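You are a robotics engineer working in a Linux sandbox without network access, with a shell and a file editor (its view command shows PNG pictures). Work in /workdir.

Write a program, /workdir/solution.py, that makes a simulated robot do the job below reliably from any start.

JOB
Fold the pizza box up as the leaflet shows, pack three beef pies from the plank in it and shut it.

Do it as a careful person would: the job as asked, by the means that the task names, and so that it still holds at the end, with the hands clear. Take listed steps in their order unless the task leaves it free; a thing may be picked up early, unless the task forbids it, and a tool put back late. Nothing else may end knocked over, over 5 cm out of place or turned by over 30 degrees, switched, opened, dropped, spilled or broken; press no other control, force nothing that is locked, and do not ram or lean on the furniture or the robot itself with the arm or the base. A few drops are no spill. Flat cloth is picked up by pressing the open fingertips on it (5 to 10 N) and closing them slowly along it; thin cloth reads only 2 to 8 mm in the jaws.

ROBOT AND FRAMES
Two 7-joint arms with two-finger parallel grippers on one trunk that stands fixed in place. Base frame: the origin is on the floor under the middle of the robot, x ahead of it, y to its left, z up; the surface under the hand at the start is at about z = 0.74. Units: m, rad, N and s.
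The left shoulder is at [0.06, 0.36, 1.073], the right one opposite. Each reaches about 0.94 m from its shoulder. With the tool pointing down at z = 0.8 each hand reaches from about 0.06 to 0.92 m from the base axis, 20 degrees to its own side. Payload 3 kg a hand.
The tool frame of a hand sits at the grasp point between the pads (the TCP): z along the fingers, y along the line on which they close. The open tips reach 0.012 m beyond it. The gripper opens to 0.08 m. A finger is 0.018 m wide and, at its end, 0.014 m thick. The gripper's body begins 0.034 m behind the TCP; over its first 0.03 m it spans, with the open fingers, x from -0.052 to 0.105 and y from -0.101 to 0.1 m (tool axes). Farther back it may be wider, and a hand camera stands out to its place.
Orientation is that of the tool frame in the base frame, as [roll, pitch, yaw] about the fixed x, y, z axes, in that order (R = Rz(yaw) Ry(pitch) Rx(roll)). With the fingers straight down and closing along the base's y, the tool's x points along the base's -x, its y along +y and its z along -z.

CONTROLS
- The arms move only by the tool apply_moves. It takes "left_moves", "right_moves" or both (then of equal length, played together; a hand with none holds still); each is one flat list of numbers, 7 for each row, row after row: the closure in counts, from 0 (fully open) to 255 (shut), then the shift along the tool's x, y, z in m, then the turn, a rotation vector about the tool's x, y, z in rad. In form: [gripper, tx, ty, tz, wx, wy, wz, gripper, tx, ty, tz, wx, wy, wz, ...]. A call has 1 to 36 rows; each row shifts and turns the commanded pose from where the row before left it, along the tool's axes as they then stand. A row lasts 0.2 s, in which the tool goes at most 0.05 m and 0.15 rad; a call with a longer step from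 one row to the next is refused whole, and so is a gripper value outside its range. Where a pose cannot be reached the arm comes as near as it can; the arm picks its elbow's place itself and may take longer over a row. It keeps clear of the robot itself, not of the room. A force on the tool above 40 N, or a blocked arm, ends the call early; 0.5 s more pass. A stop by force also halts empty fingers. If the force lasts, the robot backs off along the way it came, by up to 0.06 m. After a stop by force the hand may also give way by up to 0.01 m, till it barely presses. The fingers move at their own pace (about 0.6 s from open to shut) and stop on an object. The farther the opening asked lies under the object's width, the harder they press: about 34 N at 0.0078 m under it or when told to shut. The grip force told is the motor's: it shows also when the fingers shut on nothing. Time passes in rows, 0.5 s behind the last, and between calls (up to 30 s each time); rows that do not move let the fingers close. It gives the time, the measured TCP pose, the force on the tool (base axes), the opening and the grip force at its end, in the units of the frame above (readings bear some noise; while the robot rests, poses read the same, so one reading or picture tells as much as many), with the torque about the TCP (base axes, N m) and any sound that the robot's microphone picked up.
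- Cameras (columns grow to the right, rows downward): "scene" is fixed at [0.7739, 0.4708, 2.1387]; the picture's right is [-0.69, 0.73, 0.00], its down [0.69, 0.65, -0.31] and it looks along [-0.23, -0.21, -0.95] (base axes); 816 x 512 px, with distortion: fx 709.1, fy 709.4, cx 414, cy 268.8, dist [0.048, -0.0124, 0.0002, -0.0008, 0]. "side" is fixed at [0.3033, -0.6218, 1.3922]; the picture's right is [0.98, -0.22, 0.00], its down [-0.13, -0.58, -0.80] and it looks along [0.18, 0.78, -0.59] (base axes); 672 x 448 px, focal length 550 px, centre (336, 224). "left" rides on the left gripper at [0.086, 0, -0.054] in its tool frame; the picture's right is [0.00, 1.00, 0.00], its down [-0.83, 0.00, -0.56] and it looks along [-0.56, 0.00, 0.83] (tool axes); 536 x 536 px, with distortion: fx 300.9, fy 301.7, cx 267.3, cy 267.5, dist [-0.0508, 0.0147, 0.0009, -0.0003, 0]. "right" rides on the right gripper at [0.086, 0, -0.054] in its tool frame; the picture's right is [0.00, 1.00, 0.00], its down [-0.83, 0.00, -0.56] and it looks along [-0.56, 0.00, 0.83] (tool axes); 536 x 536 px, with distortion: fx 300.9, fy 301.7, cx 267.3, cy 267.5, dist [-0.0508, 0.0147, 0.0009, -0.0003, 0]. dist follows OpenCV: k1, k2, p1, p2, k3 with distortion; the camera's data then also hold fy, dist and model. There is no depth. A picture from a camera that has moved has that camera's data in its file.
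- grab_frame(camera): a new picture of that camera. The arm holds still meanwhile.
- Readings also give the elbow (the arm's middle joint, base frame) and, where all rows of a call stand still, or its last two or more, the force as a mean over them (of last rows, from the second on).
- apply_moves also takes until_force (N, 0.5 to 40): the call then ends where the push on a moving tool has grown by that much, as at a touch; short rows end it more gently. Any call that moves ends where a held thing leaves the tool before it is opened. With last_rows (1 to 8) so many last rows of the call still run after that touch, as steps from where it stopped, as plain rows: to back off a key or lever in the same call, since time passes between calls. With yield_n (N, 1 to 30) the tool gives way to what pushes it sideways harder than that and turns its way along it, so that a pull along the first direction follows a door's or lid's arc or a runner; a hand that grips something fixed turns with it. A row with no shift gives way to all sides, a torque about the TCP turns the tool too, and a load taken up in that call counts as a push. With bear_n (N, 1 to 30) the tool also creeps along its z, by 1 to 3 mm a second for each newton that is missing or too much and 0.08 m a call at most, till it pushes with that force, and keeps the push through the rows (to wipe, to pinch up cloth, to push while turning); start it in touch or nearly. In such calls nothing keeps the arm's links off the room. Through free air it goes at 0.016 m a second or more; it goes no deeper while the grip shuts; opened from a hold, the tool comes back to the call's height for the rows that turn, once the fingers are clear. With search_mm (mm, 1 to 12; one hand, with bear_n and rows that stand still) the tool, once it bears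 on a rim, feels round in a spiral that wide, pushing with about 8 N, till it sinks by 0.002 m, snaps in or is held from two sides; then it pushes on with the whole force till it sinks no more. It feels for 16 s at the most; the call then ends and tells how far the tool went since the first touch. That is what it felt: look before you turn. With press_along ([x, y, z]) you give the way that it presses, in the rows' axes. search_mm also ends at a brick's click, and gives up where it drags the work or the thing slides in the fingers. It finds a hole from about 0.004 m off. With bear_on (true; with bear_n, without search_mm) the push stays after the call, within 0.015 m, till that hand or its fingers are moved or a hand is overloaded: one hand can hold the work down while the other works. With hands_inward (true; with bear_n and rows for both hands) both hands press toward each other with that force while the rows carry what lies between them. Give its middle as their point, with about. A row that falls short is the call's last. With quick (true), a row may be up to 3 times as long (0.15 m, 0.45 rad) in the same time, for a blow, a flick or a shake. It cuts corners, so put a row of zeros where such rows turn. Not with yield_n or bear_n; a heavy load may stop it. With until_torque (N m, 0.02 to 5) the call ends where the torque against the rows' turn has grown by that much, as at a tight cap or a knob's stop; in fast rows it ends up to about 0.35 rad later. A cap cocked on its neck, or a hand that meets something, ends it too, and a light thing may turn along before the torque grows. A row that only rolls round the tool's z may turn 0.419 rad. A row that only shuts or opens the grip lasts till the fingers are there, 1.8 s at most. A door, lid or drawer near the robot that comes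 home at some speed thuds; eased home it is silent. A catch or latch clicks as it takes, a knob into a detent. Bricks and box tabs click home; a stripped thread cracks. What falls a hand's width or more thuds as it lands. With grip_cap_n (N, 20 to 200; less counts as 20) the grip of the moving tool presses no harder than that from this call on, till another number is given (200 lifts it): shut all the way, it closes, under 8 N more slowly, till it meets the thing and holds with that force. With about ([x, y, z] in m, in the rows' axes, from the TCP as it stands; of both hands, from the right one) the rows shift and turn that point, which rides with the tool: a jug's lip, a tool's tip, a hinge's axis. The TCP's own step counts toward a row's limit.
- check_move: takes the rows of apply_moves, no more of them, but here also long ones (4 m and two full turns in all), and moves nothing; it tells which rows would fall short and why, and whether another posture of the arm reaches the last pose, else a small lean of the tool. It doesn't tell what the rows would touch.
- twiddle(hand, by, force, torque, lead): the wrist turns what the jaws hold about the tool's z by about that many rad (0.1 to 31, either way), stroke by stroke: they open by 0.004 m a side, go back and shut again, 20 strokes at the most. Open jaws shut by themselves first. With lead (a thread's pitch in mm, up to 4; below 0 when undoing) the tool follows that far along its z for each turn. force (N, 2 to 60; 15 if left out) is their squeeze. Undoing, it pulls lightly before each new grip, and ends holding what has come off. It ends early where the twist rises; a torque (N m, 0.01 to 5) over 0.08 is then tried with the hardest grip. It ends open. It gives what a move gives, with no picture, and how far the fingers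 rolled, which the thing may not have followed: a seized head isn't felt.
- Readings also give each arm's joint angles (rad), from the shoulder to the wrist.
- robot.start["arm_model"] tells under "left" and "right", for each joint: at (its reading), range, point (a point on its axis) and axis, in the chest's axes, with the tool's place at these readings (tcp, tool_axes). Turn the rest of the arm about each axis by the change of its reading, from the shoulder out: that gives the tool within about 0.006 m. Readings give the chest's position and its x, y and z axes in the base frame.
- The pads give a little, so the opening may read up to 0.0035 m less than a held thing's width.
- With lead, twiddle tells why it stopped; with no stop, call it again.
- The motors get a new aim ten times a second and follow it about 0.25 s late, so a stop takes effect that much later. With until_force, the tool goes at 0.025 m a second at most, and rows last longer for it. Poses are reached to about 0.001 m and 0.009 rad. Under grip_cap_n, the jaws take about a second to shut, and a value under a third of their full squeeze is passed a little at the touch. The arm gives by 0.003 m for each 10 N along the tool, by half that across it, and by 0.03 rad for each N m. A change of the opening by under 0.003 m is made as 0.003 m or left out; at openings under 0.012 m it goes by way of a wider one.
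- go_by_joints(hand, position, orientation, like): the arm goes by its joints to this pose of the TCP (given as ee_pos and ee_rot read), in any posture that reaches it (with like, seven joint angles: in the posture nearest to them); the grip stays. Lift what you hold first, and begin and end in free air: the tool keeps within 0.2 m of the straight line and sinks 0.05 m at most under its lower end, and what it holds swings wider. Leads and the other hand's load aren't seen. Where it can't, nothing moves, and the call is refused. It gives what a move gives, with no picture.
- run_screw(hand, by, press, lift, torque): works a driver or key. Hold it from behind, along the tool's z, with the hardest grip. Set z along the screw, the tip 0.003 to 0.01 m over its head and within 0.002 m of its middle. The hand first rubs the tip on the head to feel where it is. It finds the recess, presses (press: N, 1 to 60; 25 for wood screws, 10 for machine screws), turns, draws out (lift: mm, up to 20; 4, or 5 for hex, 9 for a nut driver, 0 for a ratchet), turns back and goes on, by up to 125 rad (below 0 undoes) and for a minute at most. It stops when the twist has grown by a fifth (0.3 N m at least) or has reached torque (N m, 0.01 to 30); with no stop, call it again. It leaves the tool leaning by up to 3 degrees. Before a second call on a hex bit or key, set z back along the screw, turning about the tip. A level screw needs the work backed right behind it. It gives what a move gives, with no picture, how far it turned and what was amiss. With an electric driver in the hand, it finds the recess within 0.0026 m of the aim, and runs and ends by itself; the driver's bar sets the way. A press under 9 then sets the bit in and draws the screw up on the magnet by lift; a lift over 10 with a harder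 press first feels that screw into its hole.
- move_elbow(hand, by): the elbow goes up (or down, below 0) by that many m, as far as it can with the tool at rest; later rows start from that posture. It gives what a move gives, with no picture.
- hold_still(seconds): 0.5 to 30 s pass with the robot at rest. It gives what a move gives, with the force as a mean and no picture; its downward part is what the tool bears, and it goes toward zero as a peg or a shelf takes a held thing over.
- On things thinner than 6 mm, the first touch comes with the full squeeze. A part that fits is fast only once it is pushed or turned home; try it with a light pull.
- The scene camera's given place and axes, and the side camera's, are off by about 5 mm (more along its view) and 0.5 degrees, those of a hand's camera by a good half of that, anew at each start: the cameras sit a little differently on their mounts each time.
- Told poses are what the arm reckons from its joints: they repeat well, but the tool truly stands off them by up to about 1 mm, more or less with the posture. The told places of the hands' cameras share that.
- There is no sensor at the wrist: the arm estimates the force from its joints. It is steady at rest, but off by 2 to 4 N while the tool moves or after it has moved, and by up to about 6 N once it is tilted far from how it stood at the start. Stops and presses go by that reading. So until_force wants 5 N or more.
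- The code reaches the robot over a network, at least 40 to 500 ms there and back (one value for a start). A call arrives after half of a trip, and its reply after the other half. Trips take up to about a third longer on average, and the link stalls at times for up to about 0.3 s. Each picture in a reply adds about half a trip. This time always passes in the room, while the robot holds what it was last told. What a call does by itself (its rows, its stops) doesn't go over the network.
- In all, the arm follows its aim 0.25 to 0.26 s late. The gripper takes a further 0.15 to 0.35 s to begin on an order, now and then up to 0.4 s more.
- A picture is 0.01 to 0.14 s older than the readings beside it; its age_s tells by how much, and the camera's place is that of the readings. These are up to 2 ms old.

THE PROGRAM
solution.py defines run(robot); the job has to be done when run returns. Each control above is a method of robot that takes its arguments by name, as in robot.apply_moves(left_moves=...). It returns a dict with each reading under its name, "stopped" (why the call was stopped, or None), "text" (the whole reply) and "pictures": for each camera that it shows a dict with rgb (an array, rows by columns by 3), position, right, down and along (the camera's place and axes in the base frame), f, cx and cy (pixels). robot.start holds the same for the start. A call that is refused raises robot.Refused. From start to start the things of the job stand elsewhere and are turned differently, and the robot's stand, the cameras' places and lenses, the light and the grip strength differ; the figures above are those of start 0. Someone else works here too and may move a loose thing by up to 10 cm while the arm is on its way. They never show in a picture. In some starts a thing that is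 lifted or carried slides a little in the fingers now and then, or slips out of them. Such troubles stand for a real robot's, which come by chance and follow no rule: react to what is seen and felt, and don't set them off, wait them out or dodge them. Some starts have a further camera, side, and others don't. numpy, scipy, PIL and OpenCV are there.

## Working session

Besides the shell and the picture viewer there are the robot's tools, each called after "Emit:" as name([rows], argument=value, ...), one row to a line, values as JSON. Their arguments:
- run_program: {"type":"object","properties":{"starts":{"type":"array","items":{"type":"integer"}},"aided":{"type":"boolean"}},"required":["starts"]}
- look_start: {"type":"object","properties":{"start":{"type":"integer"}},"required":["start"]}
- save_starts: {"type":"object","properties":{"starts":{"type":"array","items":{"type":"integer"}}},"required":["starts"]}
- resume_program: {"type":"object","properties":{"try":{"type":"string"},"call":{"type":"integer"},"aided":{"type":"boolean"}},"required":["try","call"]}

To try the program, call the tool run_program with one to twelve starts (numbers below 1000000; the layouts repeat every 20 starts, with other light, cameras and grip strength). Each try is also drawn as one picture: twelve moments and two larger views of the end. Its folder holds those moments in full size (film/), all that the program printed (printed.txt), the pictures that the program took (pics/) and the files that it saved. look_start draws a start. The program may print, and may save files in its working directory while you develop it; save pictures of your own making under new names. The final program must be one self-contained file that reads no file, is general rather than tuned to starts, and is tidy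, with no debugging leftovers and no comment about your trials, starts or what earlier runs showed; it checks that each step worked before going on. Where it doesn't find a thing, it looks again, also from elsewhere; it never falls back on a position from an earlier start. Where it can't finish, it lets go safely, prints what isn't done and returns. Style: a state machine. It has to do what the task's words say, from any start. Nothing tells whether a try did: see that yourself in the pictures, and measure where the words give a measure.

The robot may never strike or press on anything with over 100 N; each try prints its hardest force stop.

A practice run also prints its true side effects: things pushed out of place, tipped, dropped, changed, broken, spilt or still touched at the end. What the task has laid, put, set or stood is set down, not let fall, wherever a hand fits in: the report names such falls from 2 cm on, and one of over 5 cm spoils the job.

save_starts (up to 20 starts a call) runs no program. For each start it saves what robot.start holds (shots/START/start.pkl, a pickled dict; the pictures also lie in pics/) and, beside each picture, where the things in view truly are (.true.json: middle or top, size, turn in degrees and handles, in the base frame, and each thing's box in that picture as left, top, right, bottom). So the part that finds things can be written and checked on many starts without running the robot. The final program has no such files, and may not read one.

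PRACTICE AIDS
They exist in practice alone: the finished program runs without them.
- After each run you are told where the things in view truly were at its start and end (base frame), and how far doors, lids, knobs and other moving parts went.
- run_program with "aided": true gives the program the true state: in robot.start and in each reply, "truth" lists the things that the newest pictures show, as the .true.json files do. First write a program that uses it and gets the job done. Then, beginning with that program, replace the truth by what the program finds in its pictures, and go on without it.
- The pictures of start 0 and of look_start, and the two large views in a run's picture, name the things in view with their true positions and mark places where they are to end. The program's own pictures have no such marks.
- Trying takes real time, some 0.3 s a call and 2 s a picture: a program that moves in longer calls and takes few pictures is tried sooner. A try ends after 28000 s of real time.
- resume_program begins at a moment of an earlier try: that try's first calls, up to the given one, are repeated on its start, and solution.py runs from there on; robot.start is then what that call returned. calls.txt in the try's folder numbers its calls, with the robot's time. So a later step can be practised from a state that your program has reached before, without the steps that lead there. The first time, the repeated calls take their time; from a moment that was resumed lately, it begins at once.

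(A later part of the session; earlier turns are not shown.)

```bash
cd /workdir && ls && ls src dev && cat dev/mk2.sh dev/last.sh && cat src/a_head.py src/b_arms.py
```

```text
__pycache__
dev
pics
runs
shots
solution.py
src
start0
summ.py
dev:
cam.py
e1.py
e10.py
e11.py
e12.py
e13.py
e14.py
e15.py
e16.py
e17.py
e2.py
e3.py
e4.py
e5.py
e6.py
e7.py
e8.py
e9.py
geo.py
last.sh
lib0.py
lib1.py
lib2.py
lib3.py
lib4.py
maps.py
mk.sh
mk2.sh
mont.py
run.py

src:
a_head.py
b_arms.py
e_fold.py
f_job.py
x_truth.py
#!/bin/bash
cd /workdir; cat src/a_head.py src/b_arms.py src/e_fold.py src/f_job.py src/x_truth.py > solution.py; echo "Eyes = TruthEyes" >> solution.py; [ -n "$1" ] && cat $1 >> solution.py; python -m py_compile solution.py
#!/bin/bash
# prints the logs of the newest batch of runs
n=$(ls /workdir/runs | sort -V | tail -1 | cut -d_ -f1); date
for d in $(ls -d /workdir/runs/${n}_* | sort -V); do echo "== $d"; cut -c1-${1:-250} $d/log.txt | tail -${2:-200}; tail -4 $d/printed.txt | cut -c1-200; done
"""Fold a pizza box as its leaflet shows, pack three pies in it and shut it.

Lengths are in mm and angles in degrees. The box frame has its origin on the table under the middle of the
box's floor, u across the box (away from the robot), v toward the front wall and z up.
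"""
import cv2
import numpy as np
from scipy.spatial.transform import Rotation

HANDS = ('left', 'right')
SHOULDER = {'left': (60.0, 360.0), 'right': (60.0, -360.0)}
TABLE_Z = 740.0
UP = np.array([0.0, 0.0, 1.0])
TIP = 12.0              # the fingertips reach this far beyond the TCP
FINGER_HALF = 9.0       # half the width of a finger
FINGER_THICK = 14.0

CARD = 3.0
SIDE_HINGE, SIDE_DEPTH = 91.5, 47.5
EAR_HINGE = 93.2
WALL_HINGE, WALL_HEIGHT = 96.5, 48.3
TOP_WIDTH, INNER_DEPTH = 6.7, 45.0
LID_LENGTH = 183.2
WING_HINGE, WING_DEPTH = 87.1, 38.0
FLAP_DEPTH = 37.5
FLAP_HINGE = WALL_HINGE + WALL_HEIGHT + LID_LENGTH
SIDE = {1: 'far', -1: 'near'}
END = {1: 'front', -1: 'back'}


def vec(*values):
    return np.array(values, float)


def sin(angle):
    return np.sin(np.radians(angle))


def cos(angle):
    return np.cos(np.radians(angle))


def turn(rotation_vector):
    """The matrix of a rotation vector given in degrees."""
    return Rotation.from_rotvec(np.radians(rotation_vector)).as_matrix()


def tool(yaw, lean=(0, 0)):
    """Fingers down. At yaw 0 the camera is on the robot's side; the wrist leans toward (u, v) by `lean`."""
    return turn((-lean[1], lean[0], 0)) @ turn((0, 0, yaw)) @ np.diag([-1.0, 1.0, -1.0])


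class Trouble(Exception):
    """A step could not go on as planned."""


class Frame:
    """A place and heading on the table."""

    def __init__(self, x=0.0, y=0.0, heading=0.0):
        self.origin = vec(x, y, TABLE_Z)
        self.heading = heading
        self.axes = turn((0, 0, heading))

    def to_base(self, points):
        return np.asarray(points, float) @ self.axes.T + self.origin

    def from_base(self, points):
        return (np.asarray(points, float) - self.origin) @ self.axes


class Arms:
    """Moves the hands through waypoints (place, orientation, opening) given in a frame on the table.

    A waypoint may leave out its last entries or hold None: these stay as they are.
    """

    def __init__(self, robot):
        self.robot = robot
        self.reply = robot.start
        self.frame = Frame()
        self.clicks = 0
        self.aim = {hand: self.measured(hand) for hand in HANDS}
        self.opening = {hand: min(80.0, self.width(hand)) for hand in HANDS}

    def measured(self, hand):
        return (1000 * vec(*self.reply[hand + '_ee_pos']),
                Rotation.from_euler('xyz', self.reply[hand + '_ee_rot']).as_matrix())

    def place(self, hand):
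        return self.frame.from_base(self.measured(hand)[0])

    def aimed(self, hand):
        place, axes = self.aim[hand]
        return self.frame.from_base(place), self.frame.axes.T @ axes

    def give(self, hand):
        """How far the hand is pushed off its aim."""
        return self.place(hand) - self.aimed(hand)[0]

    def width(self, hand):
        return 1000 * self.reply[hand + '_grip_width']

    def grip_force(self, hand):
        return self.reply[hand + '_gripper_force']

    def _take(self, reply):
        self.reply = reply
        heard = [line for line in reply['text'].splitlines() if 'heard' in line]
        self.clicks += sum(line.count('click') for line in heard)

    def _filled(self, hand, way):
        (place, axes), opening, full = self.aim[hand], self.opening[hand], []
        for point in [way] if isinstance(way, tuple) else way:
            p, r, w = point + (None,) * (3 - len(point))
            place = place if p is None else self.frame.to_base(p)
            axes = axes if r is None else self.frame.axes @ r
            opening = opening if w is None else w
            full.append((place, axes, opening))
        return full

    def move(self, ways, step=40.0, swing=7.5):
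        """Play the hands' ways together, in rows of at most `step` mm and `swing` degrees."""
        ways = {hand: self._filled(hand, way) for hand, way in ways.items()}
        poses = {hand: [self.aim[hand] + (self.opening[hand],)] for hand in ways}
        for index in range(max(map(len, ways.values()))):
            legs = {}
            for hand, way in ways.items():
                (p0, r0, _), (p1, r1, opening) = poses[hand][-1], way[min(index, len(way) - 1)]
                legs[hand] = p0, r0, p1 - p0, Rotation.from_matrix(r0.T @ r1).as_rotvec(degrees=True), opening
            size = max(max(np.linalg.norm(leg[2]) / step, np.linalg.norm(leg[3]) / swing) for leg in legs.values())
            count = max(1, int(np.ceil(size - 1e-6)))
            for hand, (p0, r0, shift, spin, opening) in legs.items():
                poses[hand] += [(p0 + shift * k / count, r0 @ turn(spin * k / count), opening)
                                for k in range(1, count + 1)]
        for first in range(0, len(next(iter(poses.values()))) - 1, 36):
            self._play({hand: chain[first:first + 37] for hand, chain in poses.items()})

    def _play(self, chains):
        rows = {}
        for hand, chain in chains.items():
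            rows[hand + '_moves'] = [
                float(value) for (p0, r0, _), (p1, r1, opening) in zip(chain, chain[1:])
                for value in (round(255 * (1 - opening / 80)), *(r0.T @ (p1 - p0) / 1000),
                              *Rotation.from_matrix(r0.T @ r1).as_rotvec())]
        self._take(self.robot.apply_moves(**rows))
        why = self.reply['stopped'] or ('out of reach' if 'out of reach' in self.reply['text'] else None)
        for hand, chain in chains.items():
            self.aim[hand] = self.measured(hand) if why else chain[-1][:2]
            self.opening[hand] = chain[-1][2]
        if why:
            raise Trouble(why)

    def fly(self, ways, **pace):
        """Move through free air, and reckon on from where the hands arrive."""
        self.move(ways, **pace)
        for hand in ways:
            place, axes = self.measured(hand)
            astray = Rotation.from_matrix(axes.T @ self.aim[hand][1]).magnitude() > 0.015
            self.aim[hand] = place, axes if astray else self.aim[hand][1]

    def grip(self, hand, opening):
        self.move({hand: [(None, None, opening)] * 4})

    def wait(self, seconds):
        self._take(self.robot.hold_still(seconds=seconds))

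    def lift_elbows(self):
        """Bring back elbows that have swung aside, where they could meet the room."""
        for hand in HANDS:
            reach = self.measured(hand)[0][:2] - SHOULDER[hand]
            elbow = 1000 * vec(*self.reply[hand + '_elbow'][:2]) - SHOULDER[hand]
            if abs(reach[0] * elbow[1] - reach[1] * elbow[0]) > 70 * np.linalg.norm(reach):
                self._take(self.robot.move_elbow(hand=hand, by=0.3))
                self.aim[hand] = self.measured(hand)

    def press(self, hand, u, v, axes, opening, depth, hover=110):
        """Set the fingertips on flat card and aim `depth` below it."""
        corners = [(x, y, TIP) for x in (-FINGER_HALF, FINGER_HALF)
                   for y in (-opening / 2 - FINGER_THICK, opening / 2 + FINGER_THICK)]
        touch = CARD - min((axes @ corner)[2] for corner in corners)
        self.fly({hand: [(vec(u, v, hover), axes, opening), (vec(u, v, touch + 8),), (vec(u, v, touch + 3),)]})
        self.move({hand: (vec(u, v, touch - depth),)}, step=2.5)
        if abs(self.give(hand)[2] - depth) > 3.5:
            raise Trouble('the fingertips did not come down on flat card')

    def rise(self, hand, height=110):
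        place, _ = self.aimed(hand)
        self.fly({hand: [(place + 6 * UP,), (place + 14 * UP,), (vec(*place[:2], max(height, place[2] + 14)),)]})
```

```bash
cd /workdir && cat src/e_fold.py
```

```text
class Crease:
    """A crease that lies on the table, with a flap of the given depth beyond it."""

    def __init__(self, hinge, outward, depth):
        self.hinge, self.outward, self.depth = vec(*hinge, 0), vec(*outward, 0), depth

    def tool(self, yaw, lean_out=0):
        return tool(yaw, lean_out * self.outward[:2])

    def finger(self, out, height, axes):
        """The waypoint that puts the fingers' lower edge, on the side that faces the crease, at this spot."""
        edge = vec(-FINGER_HALF * np.sign((axes.T @ self.outward)[0]), 0, TIP)
        return self.hinge + out * self.outward + height * UP - axes @ edge, axes

    def push_spot(self, angle, lead, below_rim=11):
        """Where that edge pushes the flap when it stands at `angle`; `lead` is how far it aims into the card."""
        s, c, half = sin(angle), cos(angle), CARD / 2
        if angle < 90:
            drop = np.interp(angle, (20, 60), (8, below_rim))
            return self.depth * c + half * s - lead, max(2.0, half + self.depth * s - half * c - drop)
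        reach = self.depth - below_rim
        return reach * c + (half - lead) * s, half + reach * s - (half - lead) * c


def lid_point(back, lid, along, off=0.0):
    """The point `along` the lid from its hinge and `off` its middle plane, inward, at these two crease angles."""
    def way(angle):
        return vec(0, -cos(angle), sin(angle))
    return vec(0, -WALL_HINGE, CARD / 2) + WALL_HEIGHT * way(back) + along * way(back + lid) + off * way(back + lid + 90)


def inner_wall_point(front, top, inner, along):
    """(v, z) of a point on the inner wall's outer face."""
    def way(angle):
        return vec(cos(angle), sin(angle))
    heading = front + top + inner
    return (vec(WALL_HINGE, CARD / 2) + WALL_HEIGHT * way(front) + TOP_WIDTH * way(front + top)
            + along * way(heading) + CARD / 2 * way(heading - 90))


class Folder:
    """The hand movements that fold the card. Creases spring back by about half, so most are bent too far."""

    SKIM = 0.6      # height of a fingertip that is to catch the edge of flat card

    def __init__(self, arms):
        self.arms = arms

    def buckle(self, creases, squeeze, top):
        """Squeeze the flat card between both hands and lift its edges, so that both flaps start to fold."""
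        arms = self.arms
        axes = {hand: crease.tool(0, -6) for hand, crease in creases.items()}
        depth = next(iter(creases.values())).depth

        def through(spots):
            return {hand: [crease.finger(*spot, axes[hand]) + (40,) for spot in spots(hand)]
                    for hand, crease in creases.items()}

        def up_when_pushed(hand):
            return creases[hand].outward[0]

        arms.fly(through(lambda hand: [(depth + 8, 70), (depth + 6, 8), (depth + 6, 3), (depth + 6, 3)]))
        arms.move(through(lambda hand: [(depth + 4, self.SKIM)] * 2 + [
            (depth - inward, self.SKIM + rise - up_when_pushed(hand) * offset)
            for inward, rise, offset in ((-1, 0, 0), (1, 0, 0), (3, 0.2, 0.5), (4, 1.5, 1), (5, 3, 1))]))
        give = {hand: arms.give(hand) for hand in creases}
        out = {hand: give[hand] @ crease.outward for hand, crease in creases.items()}
        mean_out = np.mean(list(out.values()))
        if not 2.5 < mean_out < 9.5:
            raise Trouble('the fingers did not meet both edges of the card')

        def arc(hand):
            for angle, share in ((5, .75), (7, .9), (10, 1), (10, 1), (13, 1), (13, 1), (17, 1), (21, .95),
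                                 (21, .95), (26, .85), (33, .75), (top, .65)):
                scale = share * squeeze / mean_out
                radius = depth - 5 + out[hand] * (1 - scale)
                yield radius * cos(angle), self.SKIM + radius * sin(angle) - scale * give[hand][2]
            yield from ((depth * cos(top), depth * sin(top)), (depth * cos(25) + 3, depth * sin(25)), (depth + 8, 12))

        arms.move(through(arc))

    def lift_edge(self, hand, crease, yaw, top, bite=6.0):
        """Start a fold with one hand: press the finger against the card's edge and lift it by friction."""
        arms, depth, axes = self.arms, crease.depth, crease.tool(yaw, -4)

        def through(spots):
            return {hand: [crease.finger(*spot, axes) + (20,) for spot in spots]}

        arms.fly(through([(depth + 6, 80), (depth + 6, 8), (depth + 6, 3), (depth + 6, 3)]))
        arms.move(through([(depth + 4, self.SKIM)] * 2 + [
            (depth - inward, self.SKIM + rise) for inward, rise in ((-1, 0), (1, 0), (3, 0), (bite - 1, .5), (bite, 2.5))]))
        radius = depth - bite
        arms.move(through([(radius * cos(a), self.SKIM + radius * sin(a)) for a in np.linspace(7, top, 9)]
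                          + [(depth * cos(top), depth * sin(top)),
                             (depth * cos(top - 15) + 3, depth * sin(top - 15)), (depth + 7, 13)]))

    @staticmethod
    def bend_way(crease, start, top, lead, axes_at):
        angles = np.linspace(start, top, int((top - start) / 8) + 2)
        return [crease.finger(*crease.push_spot(a, np.interp(a, (start, start + 14), (1, lead))), axes_at(a))
                for a in angles]

    @staticmethod
    def release_way(crease, top, axes_at):
        rest = 0.6 * top - 4
        angles = np.arange(top, rest - 25, -15)
        way = [crease.finger(*crease.push_spot(a, -3), axes_at(a)) for a in angles]
        return way + [(way[-1][0] + 6 * crease.outward,)]

    def overbend_side(self, hand, creases, angles):
        """One hand bends its side wall far over while the other backs the wall opposite."""
        arms, top = self.arms, 134
        other = next(h for h in creases if h != hand)
        crease, backed, start, stands = creases[hand], creases[other], angles[hand], angles[other]

        def axes_at(angle):
            return crease.tool(0, np.interp(angle, (50, 110), (0, 10)))

        if stands < 45:
            back_axes, back_out, back_z = backed.tool(0, 4), SIDE_DEPTH * cos(stands) + CARD / 2 * sin(stands), 2.5
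        else:
            back_axes, back_out, back_z = backed.tool(0, 12), CARD / 2, 8
        out, height = crease.push_spot(start, 1)
        clear = SIDE_DEPTH + 8
        above = {h: max(14, arms.place(h)[2] - TIP) for h in creases}
        arms.fly({hand: [crease.finger(clear, max(height + 6, above[hand]), axes_at(start)) + (40,),
                         crease.finger(out + 6, height, axes_at(start))],
                  other: [backed.finger(clear, above[other], back_axes) + (40,),
                          backed.finger(max(back_out, SIDE_DEPTH * cos(stands)) + 5, back_z, back_axes)]})
        arms.move({hand: [crease.finger(out + 2, height, axes_at(start))] + self.bend_way(crease, start, top, 4, axes_at),
                   other: backed.finger(back_out, back_z, back_axes)})
        arms.wait(7)
        arms.fly({hand: self.release_way(crease, top, axes_at) + [crease.finger(clear, SIDE_DEPTH - 12, axes_at(0))]})

    def fold_sides(self, angle):
        sign = {'left': 1, 'right': -1}
        creases = {hand: Crease((s * SIDE_HINGE, 0), (s, 0), SIDE_DEPTH) for hand, s in sign.items()}
        stands = {hand: angle[SIDE[s] + ' side'] for hand, s in sign.items()}
        self.line_up(creases, 0)
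        if min(stands.values()) < 10:
            self.buckle(creases, 11.7, 40)
            stands = {hand: max(a, 17) for hand, a in stands.items()}
        for hand in HANDS:
            if stands[hand] < 70:
                self.overbend_side(hand, creases, stands)
                stands[hand] = 79
        self.fall_out(creases)

    def line_up(self, creases, v, height=120):
        """Bring one hand behind the other, each over its flap."""
        self.arms.fly({hand: [(vec(crease.outward[0] * 150, v + shift * (1 if hand == 'left' else -1), z), tool(0))
                              for shift, z in ((110, height + 40), (30, height))] for hand, crease in creases.items()})

    def fall_out(self, creases, height=110):
        ways = {}
        for hand, crease in creases.items():
            v = self.arms.aimed(hand)[0][1]
            u = crease.outward[0] * 152
            ways[hand] = [(vec(u, v, self.arms.aimed(hand)[0][2] + 15), tool(0)), (vec(u, v, height),),
                          (vec(u * 0.8, v + (110 if hand == 'left' else -110), height + 40),)]
        self.arms.fly(ways)
        self.arms.lift_elbows()

    def fold_ears(self, end, sides):
        """Sweep the ears at one end inward, far over, while the other hand holds the card down at the other end."""
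        arms, top = self.arms, 160
        hand, holder = ('left', 'right') if end > 0 else ('right', 'left')
        arms.fly({hand: (vec(0, end * 190, 140), tool(0), 0), holder: (vec(0, -end * 175, 140), tool(end * 90), 80)})
        arms.press(holder, 0, -end * 175, tool(end * 90), 80, 9)
        for side in sides:
            axes = tool(0, (6 * side, 0))
            hinge = vec(side * 93, end * EAR_HINGE, 16) - axes @ (0, 0, TIP)

            def spot(angle, clear=0):
                along = vec(-side * sin(angle), end * cos(angle), 0)
                normal = vec(side * cos(angle), end * sin(angle), 0)
                radius = np.interp(angle, (0, 20, 45, 70, 90, 115, 150), (56, 58, 54, 48, 46, 46, 44))
                return hinge + radius * along + normal * (CARD / 2 + 9 * abs(normal[0]) + 16 * abs(normal[1]) + clear)

            arms.fly({hand: [(vec(*spot(0, 16)[:2], 90), axes), (spot(0, 16),)]})
            arms.move({hand: [(spot(a),) for a in np.linspace(0, top, 16)]})
            arms.wait(4)
            arms.fly({hand: [(spot(a),) for a in np.linspace(top, 70, 6)] + [(vec(*spot(70)[:2], 90),)]})
        arms.fly({hand: (vec(0, end * 190, 120), tool(0))})
        arms.rise(holder)

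    def raise_front(self, start):
        arms = self.arms
        arms.fly({'left': (vec(0, 210, 140), tool(-90), 20), 'right': (vec(0, -90, 140), tool(0), 20)})
        arms.press('right', 0, -72, tool(0, (8, 0)), 20, 9)
        if start < 25:
            self.lift_edge('left', Crease((0, 147), (0, 1), 49), -90, 50, bite=5.5)
        wall = Crease((0, WALL_HINGE), (0, 1), 86)
        axes = wall.tool(-90, -4)

        def spot(angle):
            return wall.finger(wall.depth * cos(angle), max(2, CARD / 2 + wall.depth * sin(angle) - 13), axes)

        arms.fly({'left': [wall.finger(106, 15, axes), wall.finger(102.5, 2.5, axes)]})
        arms.move({'left': [spot(a) for a in np.arange(10, 101, 6)]})
        arms.wait(3)
        arms.fly({'left': [spot(a) for a in np.arange(90, 40, -12)] + [(vec(0, 190, 120),)]})
        arms.rise('right')

    def roll_front(self):
        """Roll the inner wall over the front ears and press its tabs home; True if both were heard to click.

        The right hand bears on the back ears meanwhile: that holds the box and sets the side walls upright.
        """
        arms = self.arms

        def on_ears(height, opening):
            return vec(0, -EAR_HINGE, height + TIP), tool(90), opening

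        def pad(v, height):
            return vec(0, v + FINGER_THICK + 12.5, height + TIP), tool(0), 25

        arms.fly({'left': (vec(0, 215, 140), tool(0), 25), 'right': on_ears(125, 80)})
        arms.fly({'right': [on_ears(100, 80), on_ears(54, 80)]})
        arms.move({'right': [on_ears(*spot) for spot in ((47, 80), (44, 74), (41, 68), (38, 62), (34, 62), (31, 62))
                             for _ in range(3)]})
        arc = [inner_wall_point(*angles, 30) for angles in ((38, 5, 30), (45, 9, 42), (60, 12, 50), (80, 15, 56))]
        arms.fly({'left': [pad(165, 100), pad(160, arc[0][1])]})
        arms.move({'left': [pad(*spot) for spot in arc] + [pad(62, 58)]}, step=8)
        arms.move({'left': [pad(59, 50), pad(59, 32), pad(60, 26)]}, step=3)
        arms.rise('right')
        clicks = arms.clicks
        arms.move({'left': [(vec(0, min(EAR_HINGE, 98 - opening / 2), height + TIP), None, opening)
                            for opening, height in ((20, 22), (16, 18), (12, 14), (9, 10), (5, 10), (5, 6), (5, 3))
                            for _ in range(4)]})
        for height in (0, -2, -3.5):
            if arms.clicks < clicks + 2:
                arms.move({'left': [(vec(0, EAR_HINGE, height + TIP),)] * 3})
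        arms.move({'left': [(vec(0, EAR_HINGE, 19), None, 30)] * 4})
        arms.fly({'left': (vec(0, EAR_HINGE, 120),)})
        return arms.clicks >= clicks + 2

    def fold_wings(self, angle):
        """Fold both wings just upright: their spring against the side walls is what keeps the lid shut."""
        arms, v = self.arms, -240
        sign = {'left': -1, 'right': 1}
        creases = {hand: Crease((s * WING_HINGE, v), (s, 0), WING_DEPTH) for hand, s in sign.items()}
        stands = {hand: angle[SIDE[s] + ' wing'] for hand, s in sign.items()}
        self.line_up(creases, v)
        if min(stands.values()) < 10:
            self.buckle(creases, 13.7, 45)
            stands = {hand: max(a, 16) for hand, a in stands.items()}
        ways = {'before': {}, 'fold': {}, 'after': {}}
        for hand, crease in creases.items():
            axes, start = crease.tool(0, 4), stands[hand]
            spots = [crease.push_spot(a, np.interp(a, (start, start + 14), (1, 4))) for a in np.linspace(start, 62, 8)]
            ways['before'][hand] = crease.finger(WING_DEPTH + 6, spots[0][1], axes) + (40,)
            ways['fold'][hand] = [crease.finger(*spot, axes) for spot in spots + [(10, 20), (5, 17), (1, 14), (-2, 12), (-3, 12)]]
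            ways['after'][hand] = [crease.finger(*spot, axes) for spot in ((3, 14), (12, 20), (24, 20), (WING_DEPTH + 6, 20))]
        arms.fly(ways['before'])
        arms.move(ways['fold'])
        arms.fly(ways['after'])
        self.fall_out(creases)

    def fold_flap(self, start):
        """Bend the flap right over, so that it rests a little past upright and slips in behind the front wall."""
        arms, top = self.arms, 168
        crease = Crease((0, -FLAP_HINGE), (0, -1), FLAP_DEPTH)
        arms.fly({'left': (vec(0, -120, 150), tool(-90), 80), 'right': (vec(0, -380, 140), tool(90), 20)})
        arms.press('left', 0, -180, tool(-90, (0, 6)), 80, 9)
        if start < 10:
            self.lift_edge('right', crease, 90, 48)
            start = 16
        axes = crease.tool(90, 6)
        out, height = crease.push_spot(start, 1)
        arms.fly({'right': [crease.finger(FLAP_DEPTH + 6, height + 1, axes), crease.finger(out + 3, height, axes)]})
        arms.move({'right': self.bend_way(crease, start, top, 3, lambda a: axes)})
        arms.wait(6)
        arms.fly({'right': self.release_way(crease, top, lambda a: axes)})
        arms.rise('right', 120)
        arms.rise('left', 140)

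    def hold_tray(self):
        self.arms.fly({'left': (vec(0, 30, 150), tool(-90), 80)})
        self.arms.press('left', 0, 30, tool(-90, (0, 11)), 80, 6)

    def start_lid(self, flap):
        """Take the lid by its flap and lift it until it no longer falls back flat."""
        arms, top = self.arms, 52

        def pinch(angle, flex=0.0):
            heading = angle + min(flap, 100) - flex
            return lid_point(angle, 0, LID_LENGTH) + 24 * vec(0, -cos(heading), sin(heading)), tool(0, (0, heading - 90))

        arms.fly({'right': (vec(0, -322, 120), tool(0), 36)})
        self.hold_tray()
        arms.fly({'right': [(pinch(0)[0] + (0, 5, 45), pinch(0)[1]), pinch(0)]})
        arms.grip('right', 0)
        if not 1 < arms.width('right') < 6:
            raise Trouble('the flap is not between the fingers')
        arms.move({'right': [pinch(a, min(a / 2, 8)) for a in np.linspace(3, top, 13)]})
        arms.wait(3)
        arms.move({'right': [pinch(a, 8 * (a - 24) / (top - 24)) for a in np.linspace(top, 24, 6)]})
        arms.grip('right', 36)
        place, axes = arms.aimed('right')
        arms.fly({'right': [(place - 45 * axes[:, 2],), (vec(0, -320, 190), tool(0))]})
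        arms.rise('left', 140)

    def raise_lid(self, start):
        """Push the lid up from behind until the back wall stands."""
        arms, lean, top = self.arms, 20, 104
        axes = tool(90, (0, -lean))

        def behind(angle, clear=0.0):
            inset = np.interp(angle, (10, 45), (11, 22))
            on_face = angle < 90 - lean
            bend = np.interp(angle, (20, 40), (0, 8)) + max(0, angle - 90)
            touch = lid_point(min(angle, 90), bend, LID_LENGTH - (0 if on_face else inset), -CARD / 2)
            return touch - (0, clear, 0) - axes @ (-FINGER_HALF, 0, TIP - (inset if on_face else 0)), axes, 0

        first = behind(start - 1, 14)[0]
        arms.fly({'right': (vec(0, first[1] - 30, first[2] + 110), axes, 0)})
        self.hold_tray()
        arms.fly({'right': [(first + (0, -20, 0),), (first,)]})
        arms.move({'right': [behind(a) for a in np.linspace(start, top, 20)]})
        arms.wait(6)
        arms.fly({'right': [behind(a, 4) for a in np.linspace(top, 40, 7)]})
        arms.fly({'right': [(arms.aimed('right')[0] + (0, -50, 20),), (vec(0, -340, 270), tool(30))]})
        arms.rise('left', 140)

    def shut_lid(self, angle):
        """Hold both wings in and swing the lid down until they are well inside the side walls.

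        The tray is drawn forward on the way: its drag on the table keeps the back wall upright.
        """
        arms, along, off, held, drag, end = self.arms, 150, 24, 83, 62, 77
        sign = {'left': -1, 'right': 1}
        back, lid = angle['back'], angle['lid']
        wings = {hand: angle[SIDE[s] + ' wing'] for hand, s in sign.items()}
        creases = {hand: Crease((0, 0), (s, 0), 0) for hand, s in sign.items()}

        def beside(hand, out, back, lid, wing=90, ahead=0.0, above=0.0):
            point = lid_point(back, lid, along, off - WING_DEPTH * (1 - sin(wing))) + (0, ahead, above)
            place, axes = creases[hand].finger(out, 0, creases[hand].tool(0, 14))
            return place + point, axes, 0

        def rim(wing):
            return WING_HINGE + CARD / 2 + WING_DEPTH * cos(wing)

        self.line_up(creases, lid_point(back, lid, along, off)[1], 260)
        arms.fly({hand: [beside(hand, 138, back, lid, above=60), beside(hand, rim(wing) + 8, back, lid, wing)]
                  for hand, wing in wings.items()})
        arms.move({hand: [beside(hand, rim(w) - 3 - 3 * k / 8, back, lid, w) for k, w in enumerate(np.linspace(wing, 90, 9))]
                   + [beside(hand, held, back, lid)] for hand, wing in wings.items()})
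        swing = ([(b, np.interp(b, (back, 90), (lid, 22)), 0) for b in np.linspace(back, 90, 10)[1:]]
                 + [(90, 22 + k, 7.5 * k) for k in range(1, 7)]
                 + [(90, l, np.interp(l, (28, 55, end), (45, drag - 3, drag))) for l in np.linspace(28, end, 16)[1:]])
        arms.move({hand: [beside(hand, held, b, l, ahead=ahead) for b, l, ahead in swing] for hand in HANDS})
        arms.move({hand: [beside(hand, out, 90, end, ahead=drag) for out in (86, 90, 96, 104, 115)] for hand in HANDS})
        self.fall_out(creases, 150)

    def press_lid(self):
        arms = self.arms
        arms.fly({'left': [(vec(0, 60, 170), tool(0), 40), (vec(0, 60, 115),)]})
        arms.move({'left': (vec(0, 60, 59.5),)}, step=4)
        arms.wait(4)
        arms.rise('left', 150)
```

```bash
cd /workdir && cat src/f_job.py src/x_truth.py
```

```text
class Job:
    """The state machine. Every state acts, then looks; what is seen decides which state comes next."""

    TRIES = {'pack': 8}
    WORK_Y = -20.0
    SLOTS = ((36, 24, 0), (-36, 24, 0), (0, -38, -90))      # u, v and the hand's yaw for each pie

    def __init__(self, robot):
        self.arms = Arms(robot)
        self.eyes = Eyes(robot)
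        self.folder = Folder(self.arms)
        self.box = None
        self.work_x = None
        self.tabs_home = False
        self.pies = []

    def run(self):
        state, tries = 'find', {}
        while state != 'done':
            tries[state] = tries.get(state, 0) + 1
            if tries[state] > self.TRIES.get(state, 3):
                self.let_go()
                print(f'Not finished: the step "{state}" did not succeed, and the steps after it are not done.')
                return
            try:
                getattr(self, state)()
            except Trouble as trouble:
                print(f'{state}: {trouble}')
                self.let_go()
            state = self.next_state(state)
        print('The box is folded, packed and shut.')

    def next_state(self, last):
        if self.box is None:
            return 'find'
        self.look(last)
        angle = self.box.angle

        def all_over(least, ending):
            return all(value >= least for name, value in angle.items() if name.endswith(ending))

        if not self.tabs_home:
            if not all_over(10, 'side') and not self.in_place():
                return 'place'
            if not all_over(66, 'side'):
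                return 'sides'
            if not all_over(75, 'back ear'):
                return 'back_ears'
            if not all_over(75, 'front ear'):
                return 'front_ears'
            return 'front' if angle['front'] < 28 else 'roll'
        if angle['lid'] > 65 and angle['back'] > 80:
            return 'done' if angle['lid'] > 86.5 else 'press'
        if not all_over(35, 'wing'):
            return 'wings'
        if angle['flap'] < 94:
            return 'flap'
        if angle['back'] < 30:
            return 'lid_off_table' if angle['back'] + angle['lid'] < 5.5 else 'lid_up'
        return 'pack' if len(self.packed()) < 3 else 'shut'

    def view_from_above(self, left_v=80, right_v=-250, height=230):
        arms = self.arms
        goal = {'left': (vec(-30, left_v, height), tool(-15), 80), 'right': (vec(-30, right_v, height), tool(15), 80)}
        arms.fly({hand: [(vec(*arms.aimed(hand)[0][:2], max(height - 60, arms.aimed(hand)[0][2])),), goal[hand]]
                  for hand in HANDS})
        arms.lift_elbows()
        return [self.eyes.picture(hand) for hand in HANDS]

    def look(self, after):
        high = self.box.angle['back'] > 25 or after in ('lid_up', 'shut')
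        views = self.view_from_above(height=300 if high else 230)
        self.box = self.eyes.track(self.box, views, after)
        self.arms.frame = self.box.frame
        self.pies = self.eyes.pies(views, self.box, self.pies)

    def let_go(self):
        for hand in HANDS:
            try:
                self.arms.aim[hand] = self.arms.measured(hand)
                self.arms.grip(hand, max(36, min(80, self.arms.width(hand) + 20)))
                self.arms.rise(hand, self.arms.place(hand)[2] + 70)
            except Trouble as trouble:
                print(f'letting go: {trouble}')

    def find(self):
        self.arms.frame = Frame(480, 40, 0)
        views = self.view_from_above(160, -160, 260)
        self.box = self.eyes.find(views)
        self.arms.frame = self.box.frame
        for left, right in (((0, 120, 200, -90), (0, -260, 200, 0)), ((-20, 150, 170, 40), (0, -240, 200, 90)),
                            ((-30, 80, 280, -15), (-20, -250, 170, -40))):
            self.arms.fly({hand: (vec(*pose[:3]), tool(pose[3])) for hand, pose in zip(HANDS, (left, right))})
            views += [self.eyes.picture(hand) for hand in HANDS]
        self.box = self.eyes.calibrate(self.box, views)
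        self.pies = self.eyes.pies(views, self.box, [])

    def work_place(self):
        """Square to the robot, as near as the table allows, and clear of the pies' plank."""
        x = self.work_x or 410
        y = min([self.WORK_Y] + [pie[1] - 315 for pie in self.pies if abs(pie[0] - x) < 120])
        return Frame(x, max(y, -60), 0)

    def in_place(self):
        here, goal = self.box.frame, self.work_place()
        return self.work_x and np.abs(here.origin - goal.origin).max() < 12 and abs(here.heading) < 3

    def table_reaches(self, x):
        """Feel with a fingertip, beside the card, whether the table's top reaches to x. None if the card is in the way."""
        arms = self.arms
        spots = [vec(x, y, TABLE_Z) for y in (0, 50, -50, 100, -100, 150, -150)]
        free = [spot for spot in spots if abs(self.box.frame.from_base(spot)[0]) > SIDE_HINGE + SIDE_DEPTH + 24]
        if not free:
            return None
        arms.frame = Frame(x, free[0][1], 0)
        hand, other, away = ('left', 'right', -300) if free[0][1] >= 0 else ('right', 'left', 300)
        arms.fly({hand: (vec(0, 0, 120), tool(0), 0), other: (vec(130, away, 200), tool(0))})
        arms.fly({hand: [(vec(0, 0, TIP + 10),), (vec(0, 0, TIP + 4),)]})
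        arms.move({hand: [(vec(0, 0, TIP - 4),)] * 2}, step=2.5)
        found = arms.give(hand)[2] > 2
        arms.rise(hand, 60)
        arms.frame = self.box.frame
        return found

    def place(self):
        """Draw the flat card, under both hands' fingertips, to where both arms can work on it."""
        arms, here = self.arms, self.box.frame
        if self.work_x is None:
            self.work_x = next((x for x in range(410, 560, 30)
                                if x > here.origin[0] - 45 or self.table_reaches(x - 115) is not False), 560)
            self.look('feel')
            here = self.box.frame
        goal, spots = self.work_place(), {'left': vec(0, 110, 0), 'right': vec(0, -230, 0)}
        arms.fly({hand: (spot + 110 * UP, tool(0), 20) for hand, spot in spots.items()})
        for hand, spot in spots.items():
            arms.press(hand, *spot[:2], tool(0), 20, 4)
        steps = [Frame(*(here.origin + k * (goal.origin - here.origin))[:2], here.heading * (1 - k))
                 for k in np.linspace(0, 1, 7)[1:]]
        pressed = {hand: arms.aimed(hand)[0] for hand in HANDS}
        arms.move({hand: [(here.from_base(step.to_base(pressed[hand])), here.axes.T @ step.axes @ tool(0)) for step in steps]
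                   for hand in HANDS}, step=10)
        self.box.frame = arms.frame = goal
        for hand in HANDS:
            arms.rise(hand)

    def sides(self):
        self.folder.fold_sides(self.box.angle)

    def ears(self, end):
        self.folder.fold_ears(end, [s for s in SIDE if self.box.angle[f'{SIDE[s]} {END[end]} ear'] < 75])

    def back_ears(self):
        self.ears(-1)

    def front_ears(self):
        self.ears(1)

    def front(self):
        self.folder.raise_front(self.box.angle['front'] + self.box.angle['inner'])

    def roll(self):
        self.tabs_home = self.folder.roll_front()

    def wings(self):
        self.folder.fold_wings(self.box.angle)

    def flap(self):
        self.folder.fold_flap(self.box.angle['flap'])

    def lid_off_table(self):
        self.folder.start_lid(self.box.angle['flap'])

    def lid_up(self):
        self.folder.raise_lid(self.box.angle['back'] + self.box.angle['lid'])

    def packed(self):
        return [pie for pie in self.pies if np.abs(self.box.frame.from_base(pie)[:2]).max() < 70]

    def pack(self):
        arms, frame = self.arms, self.box.frame
        packed = [frame.from_base(pie) for pie in self.packed()]
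        loose = [p for p in map(frame.from_base, self.pies) if np.abs(p[:2]).max() >= 70]
        if not loose:
            views = self.view_from_above(330, -250, 260)
            self.pies = self.eyes.pies(views, self.box, self.pies)
            return
        pie = min(loose, key=lambda p: p[1])
        others = [p - pie for p in loose if p is not pie]
        yaw = max((0, -30, 30, -60, 60, -90), key=lambda a: -max(
            [0.5] + [abs(tool(a)[:, 1] @ gap) / np.linalg.norm(gap) for gap in others if np.linalg.norm(gap) < 130]))
        arms.fly({'left': (vec(*pie[:2], 130), tool(yaw), 76)})
        arms.lift_elbows()
        pie = frame.from_base(self.eyes.pie_near(self.eyes.picture('left'), frame.to_base(pie)))
        bottom = pie[2] - 14
        arms.fly({'left': [(vec(*pie[:2], 90),), (vec(*pie[:2], bottom + 40),)]})
        arms.move({'left': (vec(*pie[:2], bottom + 18),)}, step=10)
        arms.grip('left', 46.5)
        if arms.grip_force('left') < 1.5:
            raise Trouble('no pie between the fingers')
        u, v, yaw = max(self.SLOTS, key=lambda slot: min([56] + [np.linalg.norm(p[:2] - slot[:2]) for p in packed]))
        arms.move({'left': [(vec(*pie[:2], bottom + 28),), (vec(*pie[:2], 80),), (vec(u, v, 80), tool(yaw)),
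                            (vec(u, v, 32),), (vec(u, v, 26),), (vec(u, v, CARD + 18),)]}, step=30)
        arms.grip('left', 64)
        arms.rise('left', 120)
        self.pies = [p for p in self.pies if np.linalg.norm(p - frame.to_base(pie)) > 40] + [frame.to_base((u, v, 17))]

    def shut(self):
        self.folder.shut_lid(self.box.angle)

    def press(self):
        self.folder.press_lid()


def run(robot):
    Job(robot).run()
# ---------------- development only: perception from the truth, logs and data
import pickle
np.set_printoptions(precision=1, suppress=True, linewidth=200)
_LOG = open('log.txt', 'w')
def log(*a): print(*a, file=_LOG, flush=True)
NAMES = {'left side':'far side','right side':'near side','left front ear':'far front ear','right front ear':'near front ear','left back ear':'far back ear','right back ear':'near back ear','front wall':'front','wall top':'top','inner wall':'inner','back wall':'back','lid':'lid','left lid wing':'far wing','right lid wing':'near wing','lid flap':'flap'}
SHORT = {'far side':'fS','near side':'nS','far front ear':'fFe','near front ear':'nFe','far back ear':'fBe','near back ear':'nBe','far wing':'fW','near wing':'nW'}
def show(angle, prev=None): return ' '.join('%s=%.0f'%(SHORT.get(k,k),v) for k,v in angle.items() if abs(v-(prev or {}).get(k,0))>1.5)
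class TBox:
    def __init__(s, frame, angle): s.frame, s.angle = frame, dict(angle)
def true_state(things, old=None):
    T = {t['name'].replace('pizza box ',''): t for t in things}
    angle = dict(old.angle) if old else {k: 0.0 for k in NAMES.values()}
    angle.update({NAMES[k]: t['now'] for k, t in T.items() if k in NAMES})
    if 'pizza box' not in T: return TBox(old.frame if old else None, angle)
    t = T['pizza box']; th = (t['yaw']+360) % 360-180; A = [(0,0)]; P = [t['centre'][:2]]
    ref = {'left side':(91.5,0),'right side':(-91.5,0),'back wall':(0,-96.5),'front wall':(0,96.5)}
    if abs(angle['back']) < 1:
        ref['lid'] = (0,-144.8)
        if abs(angle['lid']) < 1: ref.update({'left lid wing':(87.1,-236.3),'right lid wing':(-87.1,-236.3),'lid flap':(0,-328)})
    for k, q in ref.items():
        if k in T: A.append(q); P.append(T[k]['pivot'][:2])
    A = np.array(A,float); P = np.array(P)*1000
    if len(A) > 3:
        a = A-A.mean(0); p = P-P.mean(0); th = np.degrees(np.arctan2((a[:,0]*p[:,1]-a[:,1]*p[:,0]).sum(), (a*p).sum()))
    return TBox(Frame(*(P.mean(0)-turn((0,0,th))[:2,:2]@A.mean(0)), th), angle)
def true_pies(things):
    out = []
    for t in things:
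        if t['name'] == 'beef pie' and all(np.linalg.norm(vec(*t['centre'])*1000-p) > 10 for p in out): out.append(vec(*t['centre'])*1000)
    return out
DATA = []
class TruthEyes:
    def __init__(s, robot): s.robot = robot; s.n = 0; s.state = None
    def picture(s, camera):
        r = s.robot.grab_frame(camera=camera); v = dict(r['pictures'][camera], truth=r['truth'], name=camera, n=s.n, time=r['time']); s.n += 1
        return v
    def _things(s, views): return [t for v in views for t in v['truth']]
    def _save(s, tag, views, old):
        st = s.state
        DATA.append(dict(tag=tag, views=[{k: x for k, x in v.items() if k != 'rgb'} for v in views], pose=(*st.frame.origin[:2], st.frame.heading), angle=dict(st.angle), pies=true_pies(s._things(views))))
        pickle.dump(DATA, open('data.pkl', 'wb'))
        log('%-13s t=%.0f box %.0f %.0f %.1f' % (tag, views[-1]['time'], *st.frame.origin[:2], st.frame.heading), show(st.angle, old and old.angle))
    def track(s, box, views, tag):
        old = s.state; s.state = true_state(s._things(views), old); s._save(tag, views, old); return TBox(s.state.frame, s.state.angle)
    def find(s, views): return s.track(None, views, 'first')
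    def calibrate(s, box, views): return s.track(box, views, 'calib')
    def pies(s, views, box, known):
        new = true_pies(s._things(views))
        return new+[p for p in known if all(np.linalg.norm(p-q) > 40 for q in new)][:3-len(new)]
    def pie_near(s, view, p):
        s._save('pie', [view], s.state); return min(true_pies(view['truth']), key=lambda q: np.linalg.norm(q-p))
def _swivel(s, h):
    d = s.measured(h)[0][:2]-SHOULDER[h]; e = 1000*vec(*s.reply[h+'_elbow'][:2])-SHOULDER[h]
    return (d[0]*e[1]-d[1]*e[0])/np.linalg.norm(d)
_TRACE = open('trace.txt', 'w'); _take0 = Arms._take; _play0 = Arms._play
def _trace(s, hands, mark=''):
    import sys
    f = sys._getframe(1); names = []
    while f: names.append(f.f_code.co_name); f = f.f_back
    who = '/'.join([n for n in names if n not in ('_trace','_play','move','fly','run','<module>','_run_code','_run_module_code','run_path','_run_module_as_main','<genexpr>')][:2])
    ang = {NAMES[k]: t['now'] for t in s.reply.get('truth', []) for k in [t['name'].replace('pizza box ','')] if k in NAMES}
    prev = getattr(s, '_ang', {}); ch = show(ang, prev); s._ang = {**prev, **{k: v for k, v in ang.items() if abs(v-prev.get(k,0)) > 1.5}}
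    line = '%s%.0f %s '%(mark, s.reply['time'], who)+' '.join('%s%s e%s F%s w%.0f'%(h[0], s.place(h).round(0), s.give(h), (s.frame.axes.T@vec(*s.reply[h+'_contact_force'])).round(0), s.width(h)) for h in hands)+' elb %.0f %.0f '%(_swivel(s,'left'), _swivel(s,'right'))+ch
    line = line.replace('. ',' ').replace('.]',']').replace('[ ','[').replace('[ ','[').replace('  ',' ').replace('  ',' ')
    print(line, file=_TRACE, flush=True); return line
def _play(s, chains):
    try: _play0(s, chains)
    except Trouble:
        log(_trace(s, chains, 'STOP ')); log('   ', (s.reply['stopped'] or '')[:110], *_extra(s)); raise
    _trace(s, chains)
    if _extra(s): log('  NOTE t=%.0f'%s.reply['time'], *_extra(s))
def _extra(s): return [l[:200] for l in s.reply['text'].split('\n') if l.strip() and not l.startswith(('left_','right_','time','chest','stop','hardest')) and 'joints allow' not in l]
Arms._play = _play
_let_go0 = Job.let_go
def _let_go(s):
    import sys
    log('  TROUBLE', str(sys.exc_info()[1])[:80]); _let_go0(s); s._troubles = getattr(s, '_troubles', 0)+1
    if s._troubles >= MAX_TROUBLES: raise SystemExit
Job.let_go = _let_go
MAX_TROUBLES = 3
_run0 = run
def run(robot):
    try: _run0(robot)
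    except SystemExit: pass
```

```bash
cd /workdir && python - <<'E'
s=open('src/x_truth.py').read()
s=s.replace("n=s.n, time=r['time'])","n=s.n, time=_NOW[0])")
s=s.replace("DATA = []\n","DATA = []; _NOW = [0]\n")
s=s.replace("    import sys\n    f = sys._getframe(1); names = []","    import sys\n    _NOW[0] = s.reply['time']; f = sys._getframe(1); names = []")
open('src/x_truth.py','w').write(s)
E
dev/mk2.sh; ls runs | tail -5; cat runs/049_start15*/printed.txt | tail -20; ls runs/049_start15*
```

```text
048_start2
048_start9
049_start11
049_start15
049_start7
  File "solution.py", line 854, in run
    try: _run0(robot)
         ~~~~~^^^^^^^
  File "solution.py", line 770, in run
    Job(robot).run()
    ~~~~~~~~~~~~~~^^
  File "solution.py", line 581, in run
    getattr(self, state)()
    ~~~~~~~~~~~~~~~~~~~~^^
  File "solution.py", line 643, in find
    views = self.view_from_above(160, -160, 260)
  File "solution.py", line 623, in view_from_above
    return [self.eyes.picture(hand) for hand in HANDS]
            ~~~~~~~~~~~~~~~~~^^^^^^
  File "solution.py", line 806, in picture
    r = s.robot.grab_frame(camera=camera); v = dict(r['pictures'][camera], truth=r['truth'], name=camera, n=s.n, time=r['time']); s.n += 1
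                                                                                                                      ~^^^^^^^^
KeyError: 'time'
calls.txt
film
film.png
log.txt
pics
printed.txt
solution.py
trace.txt
```

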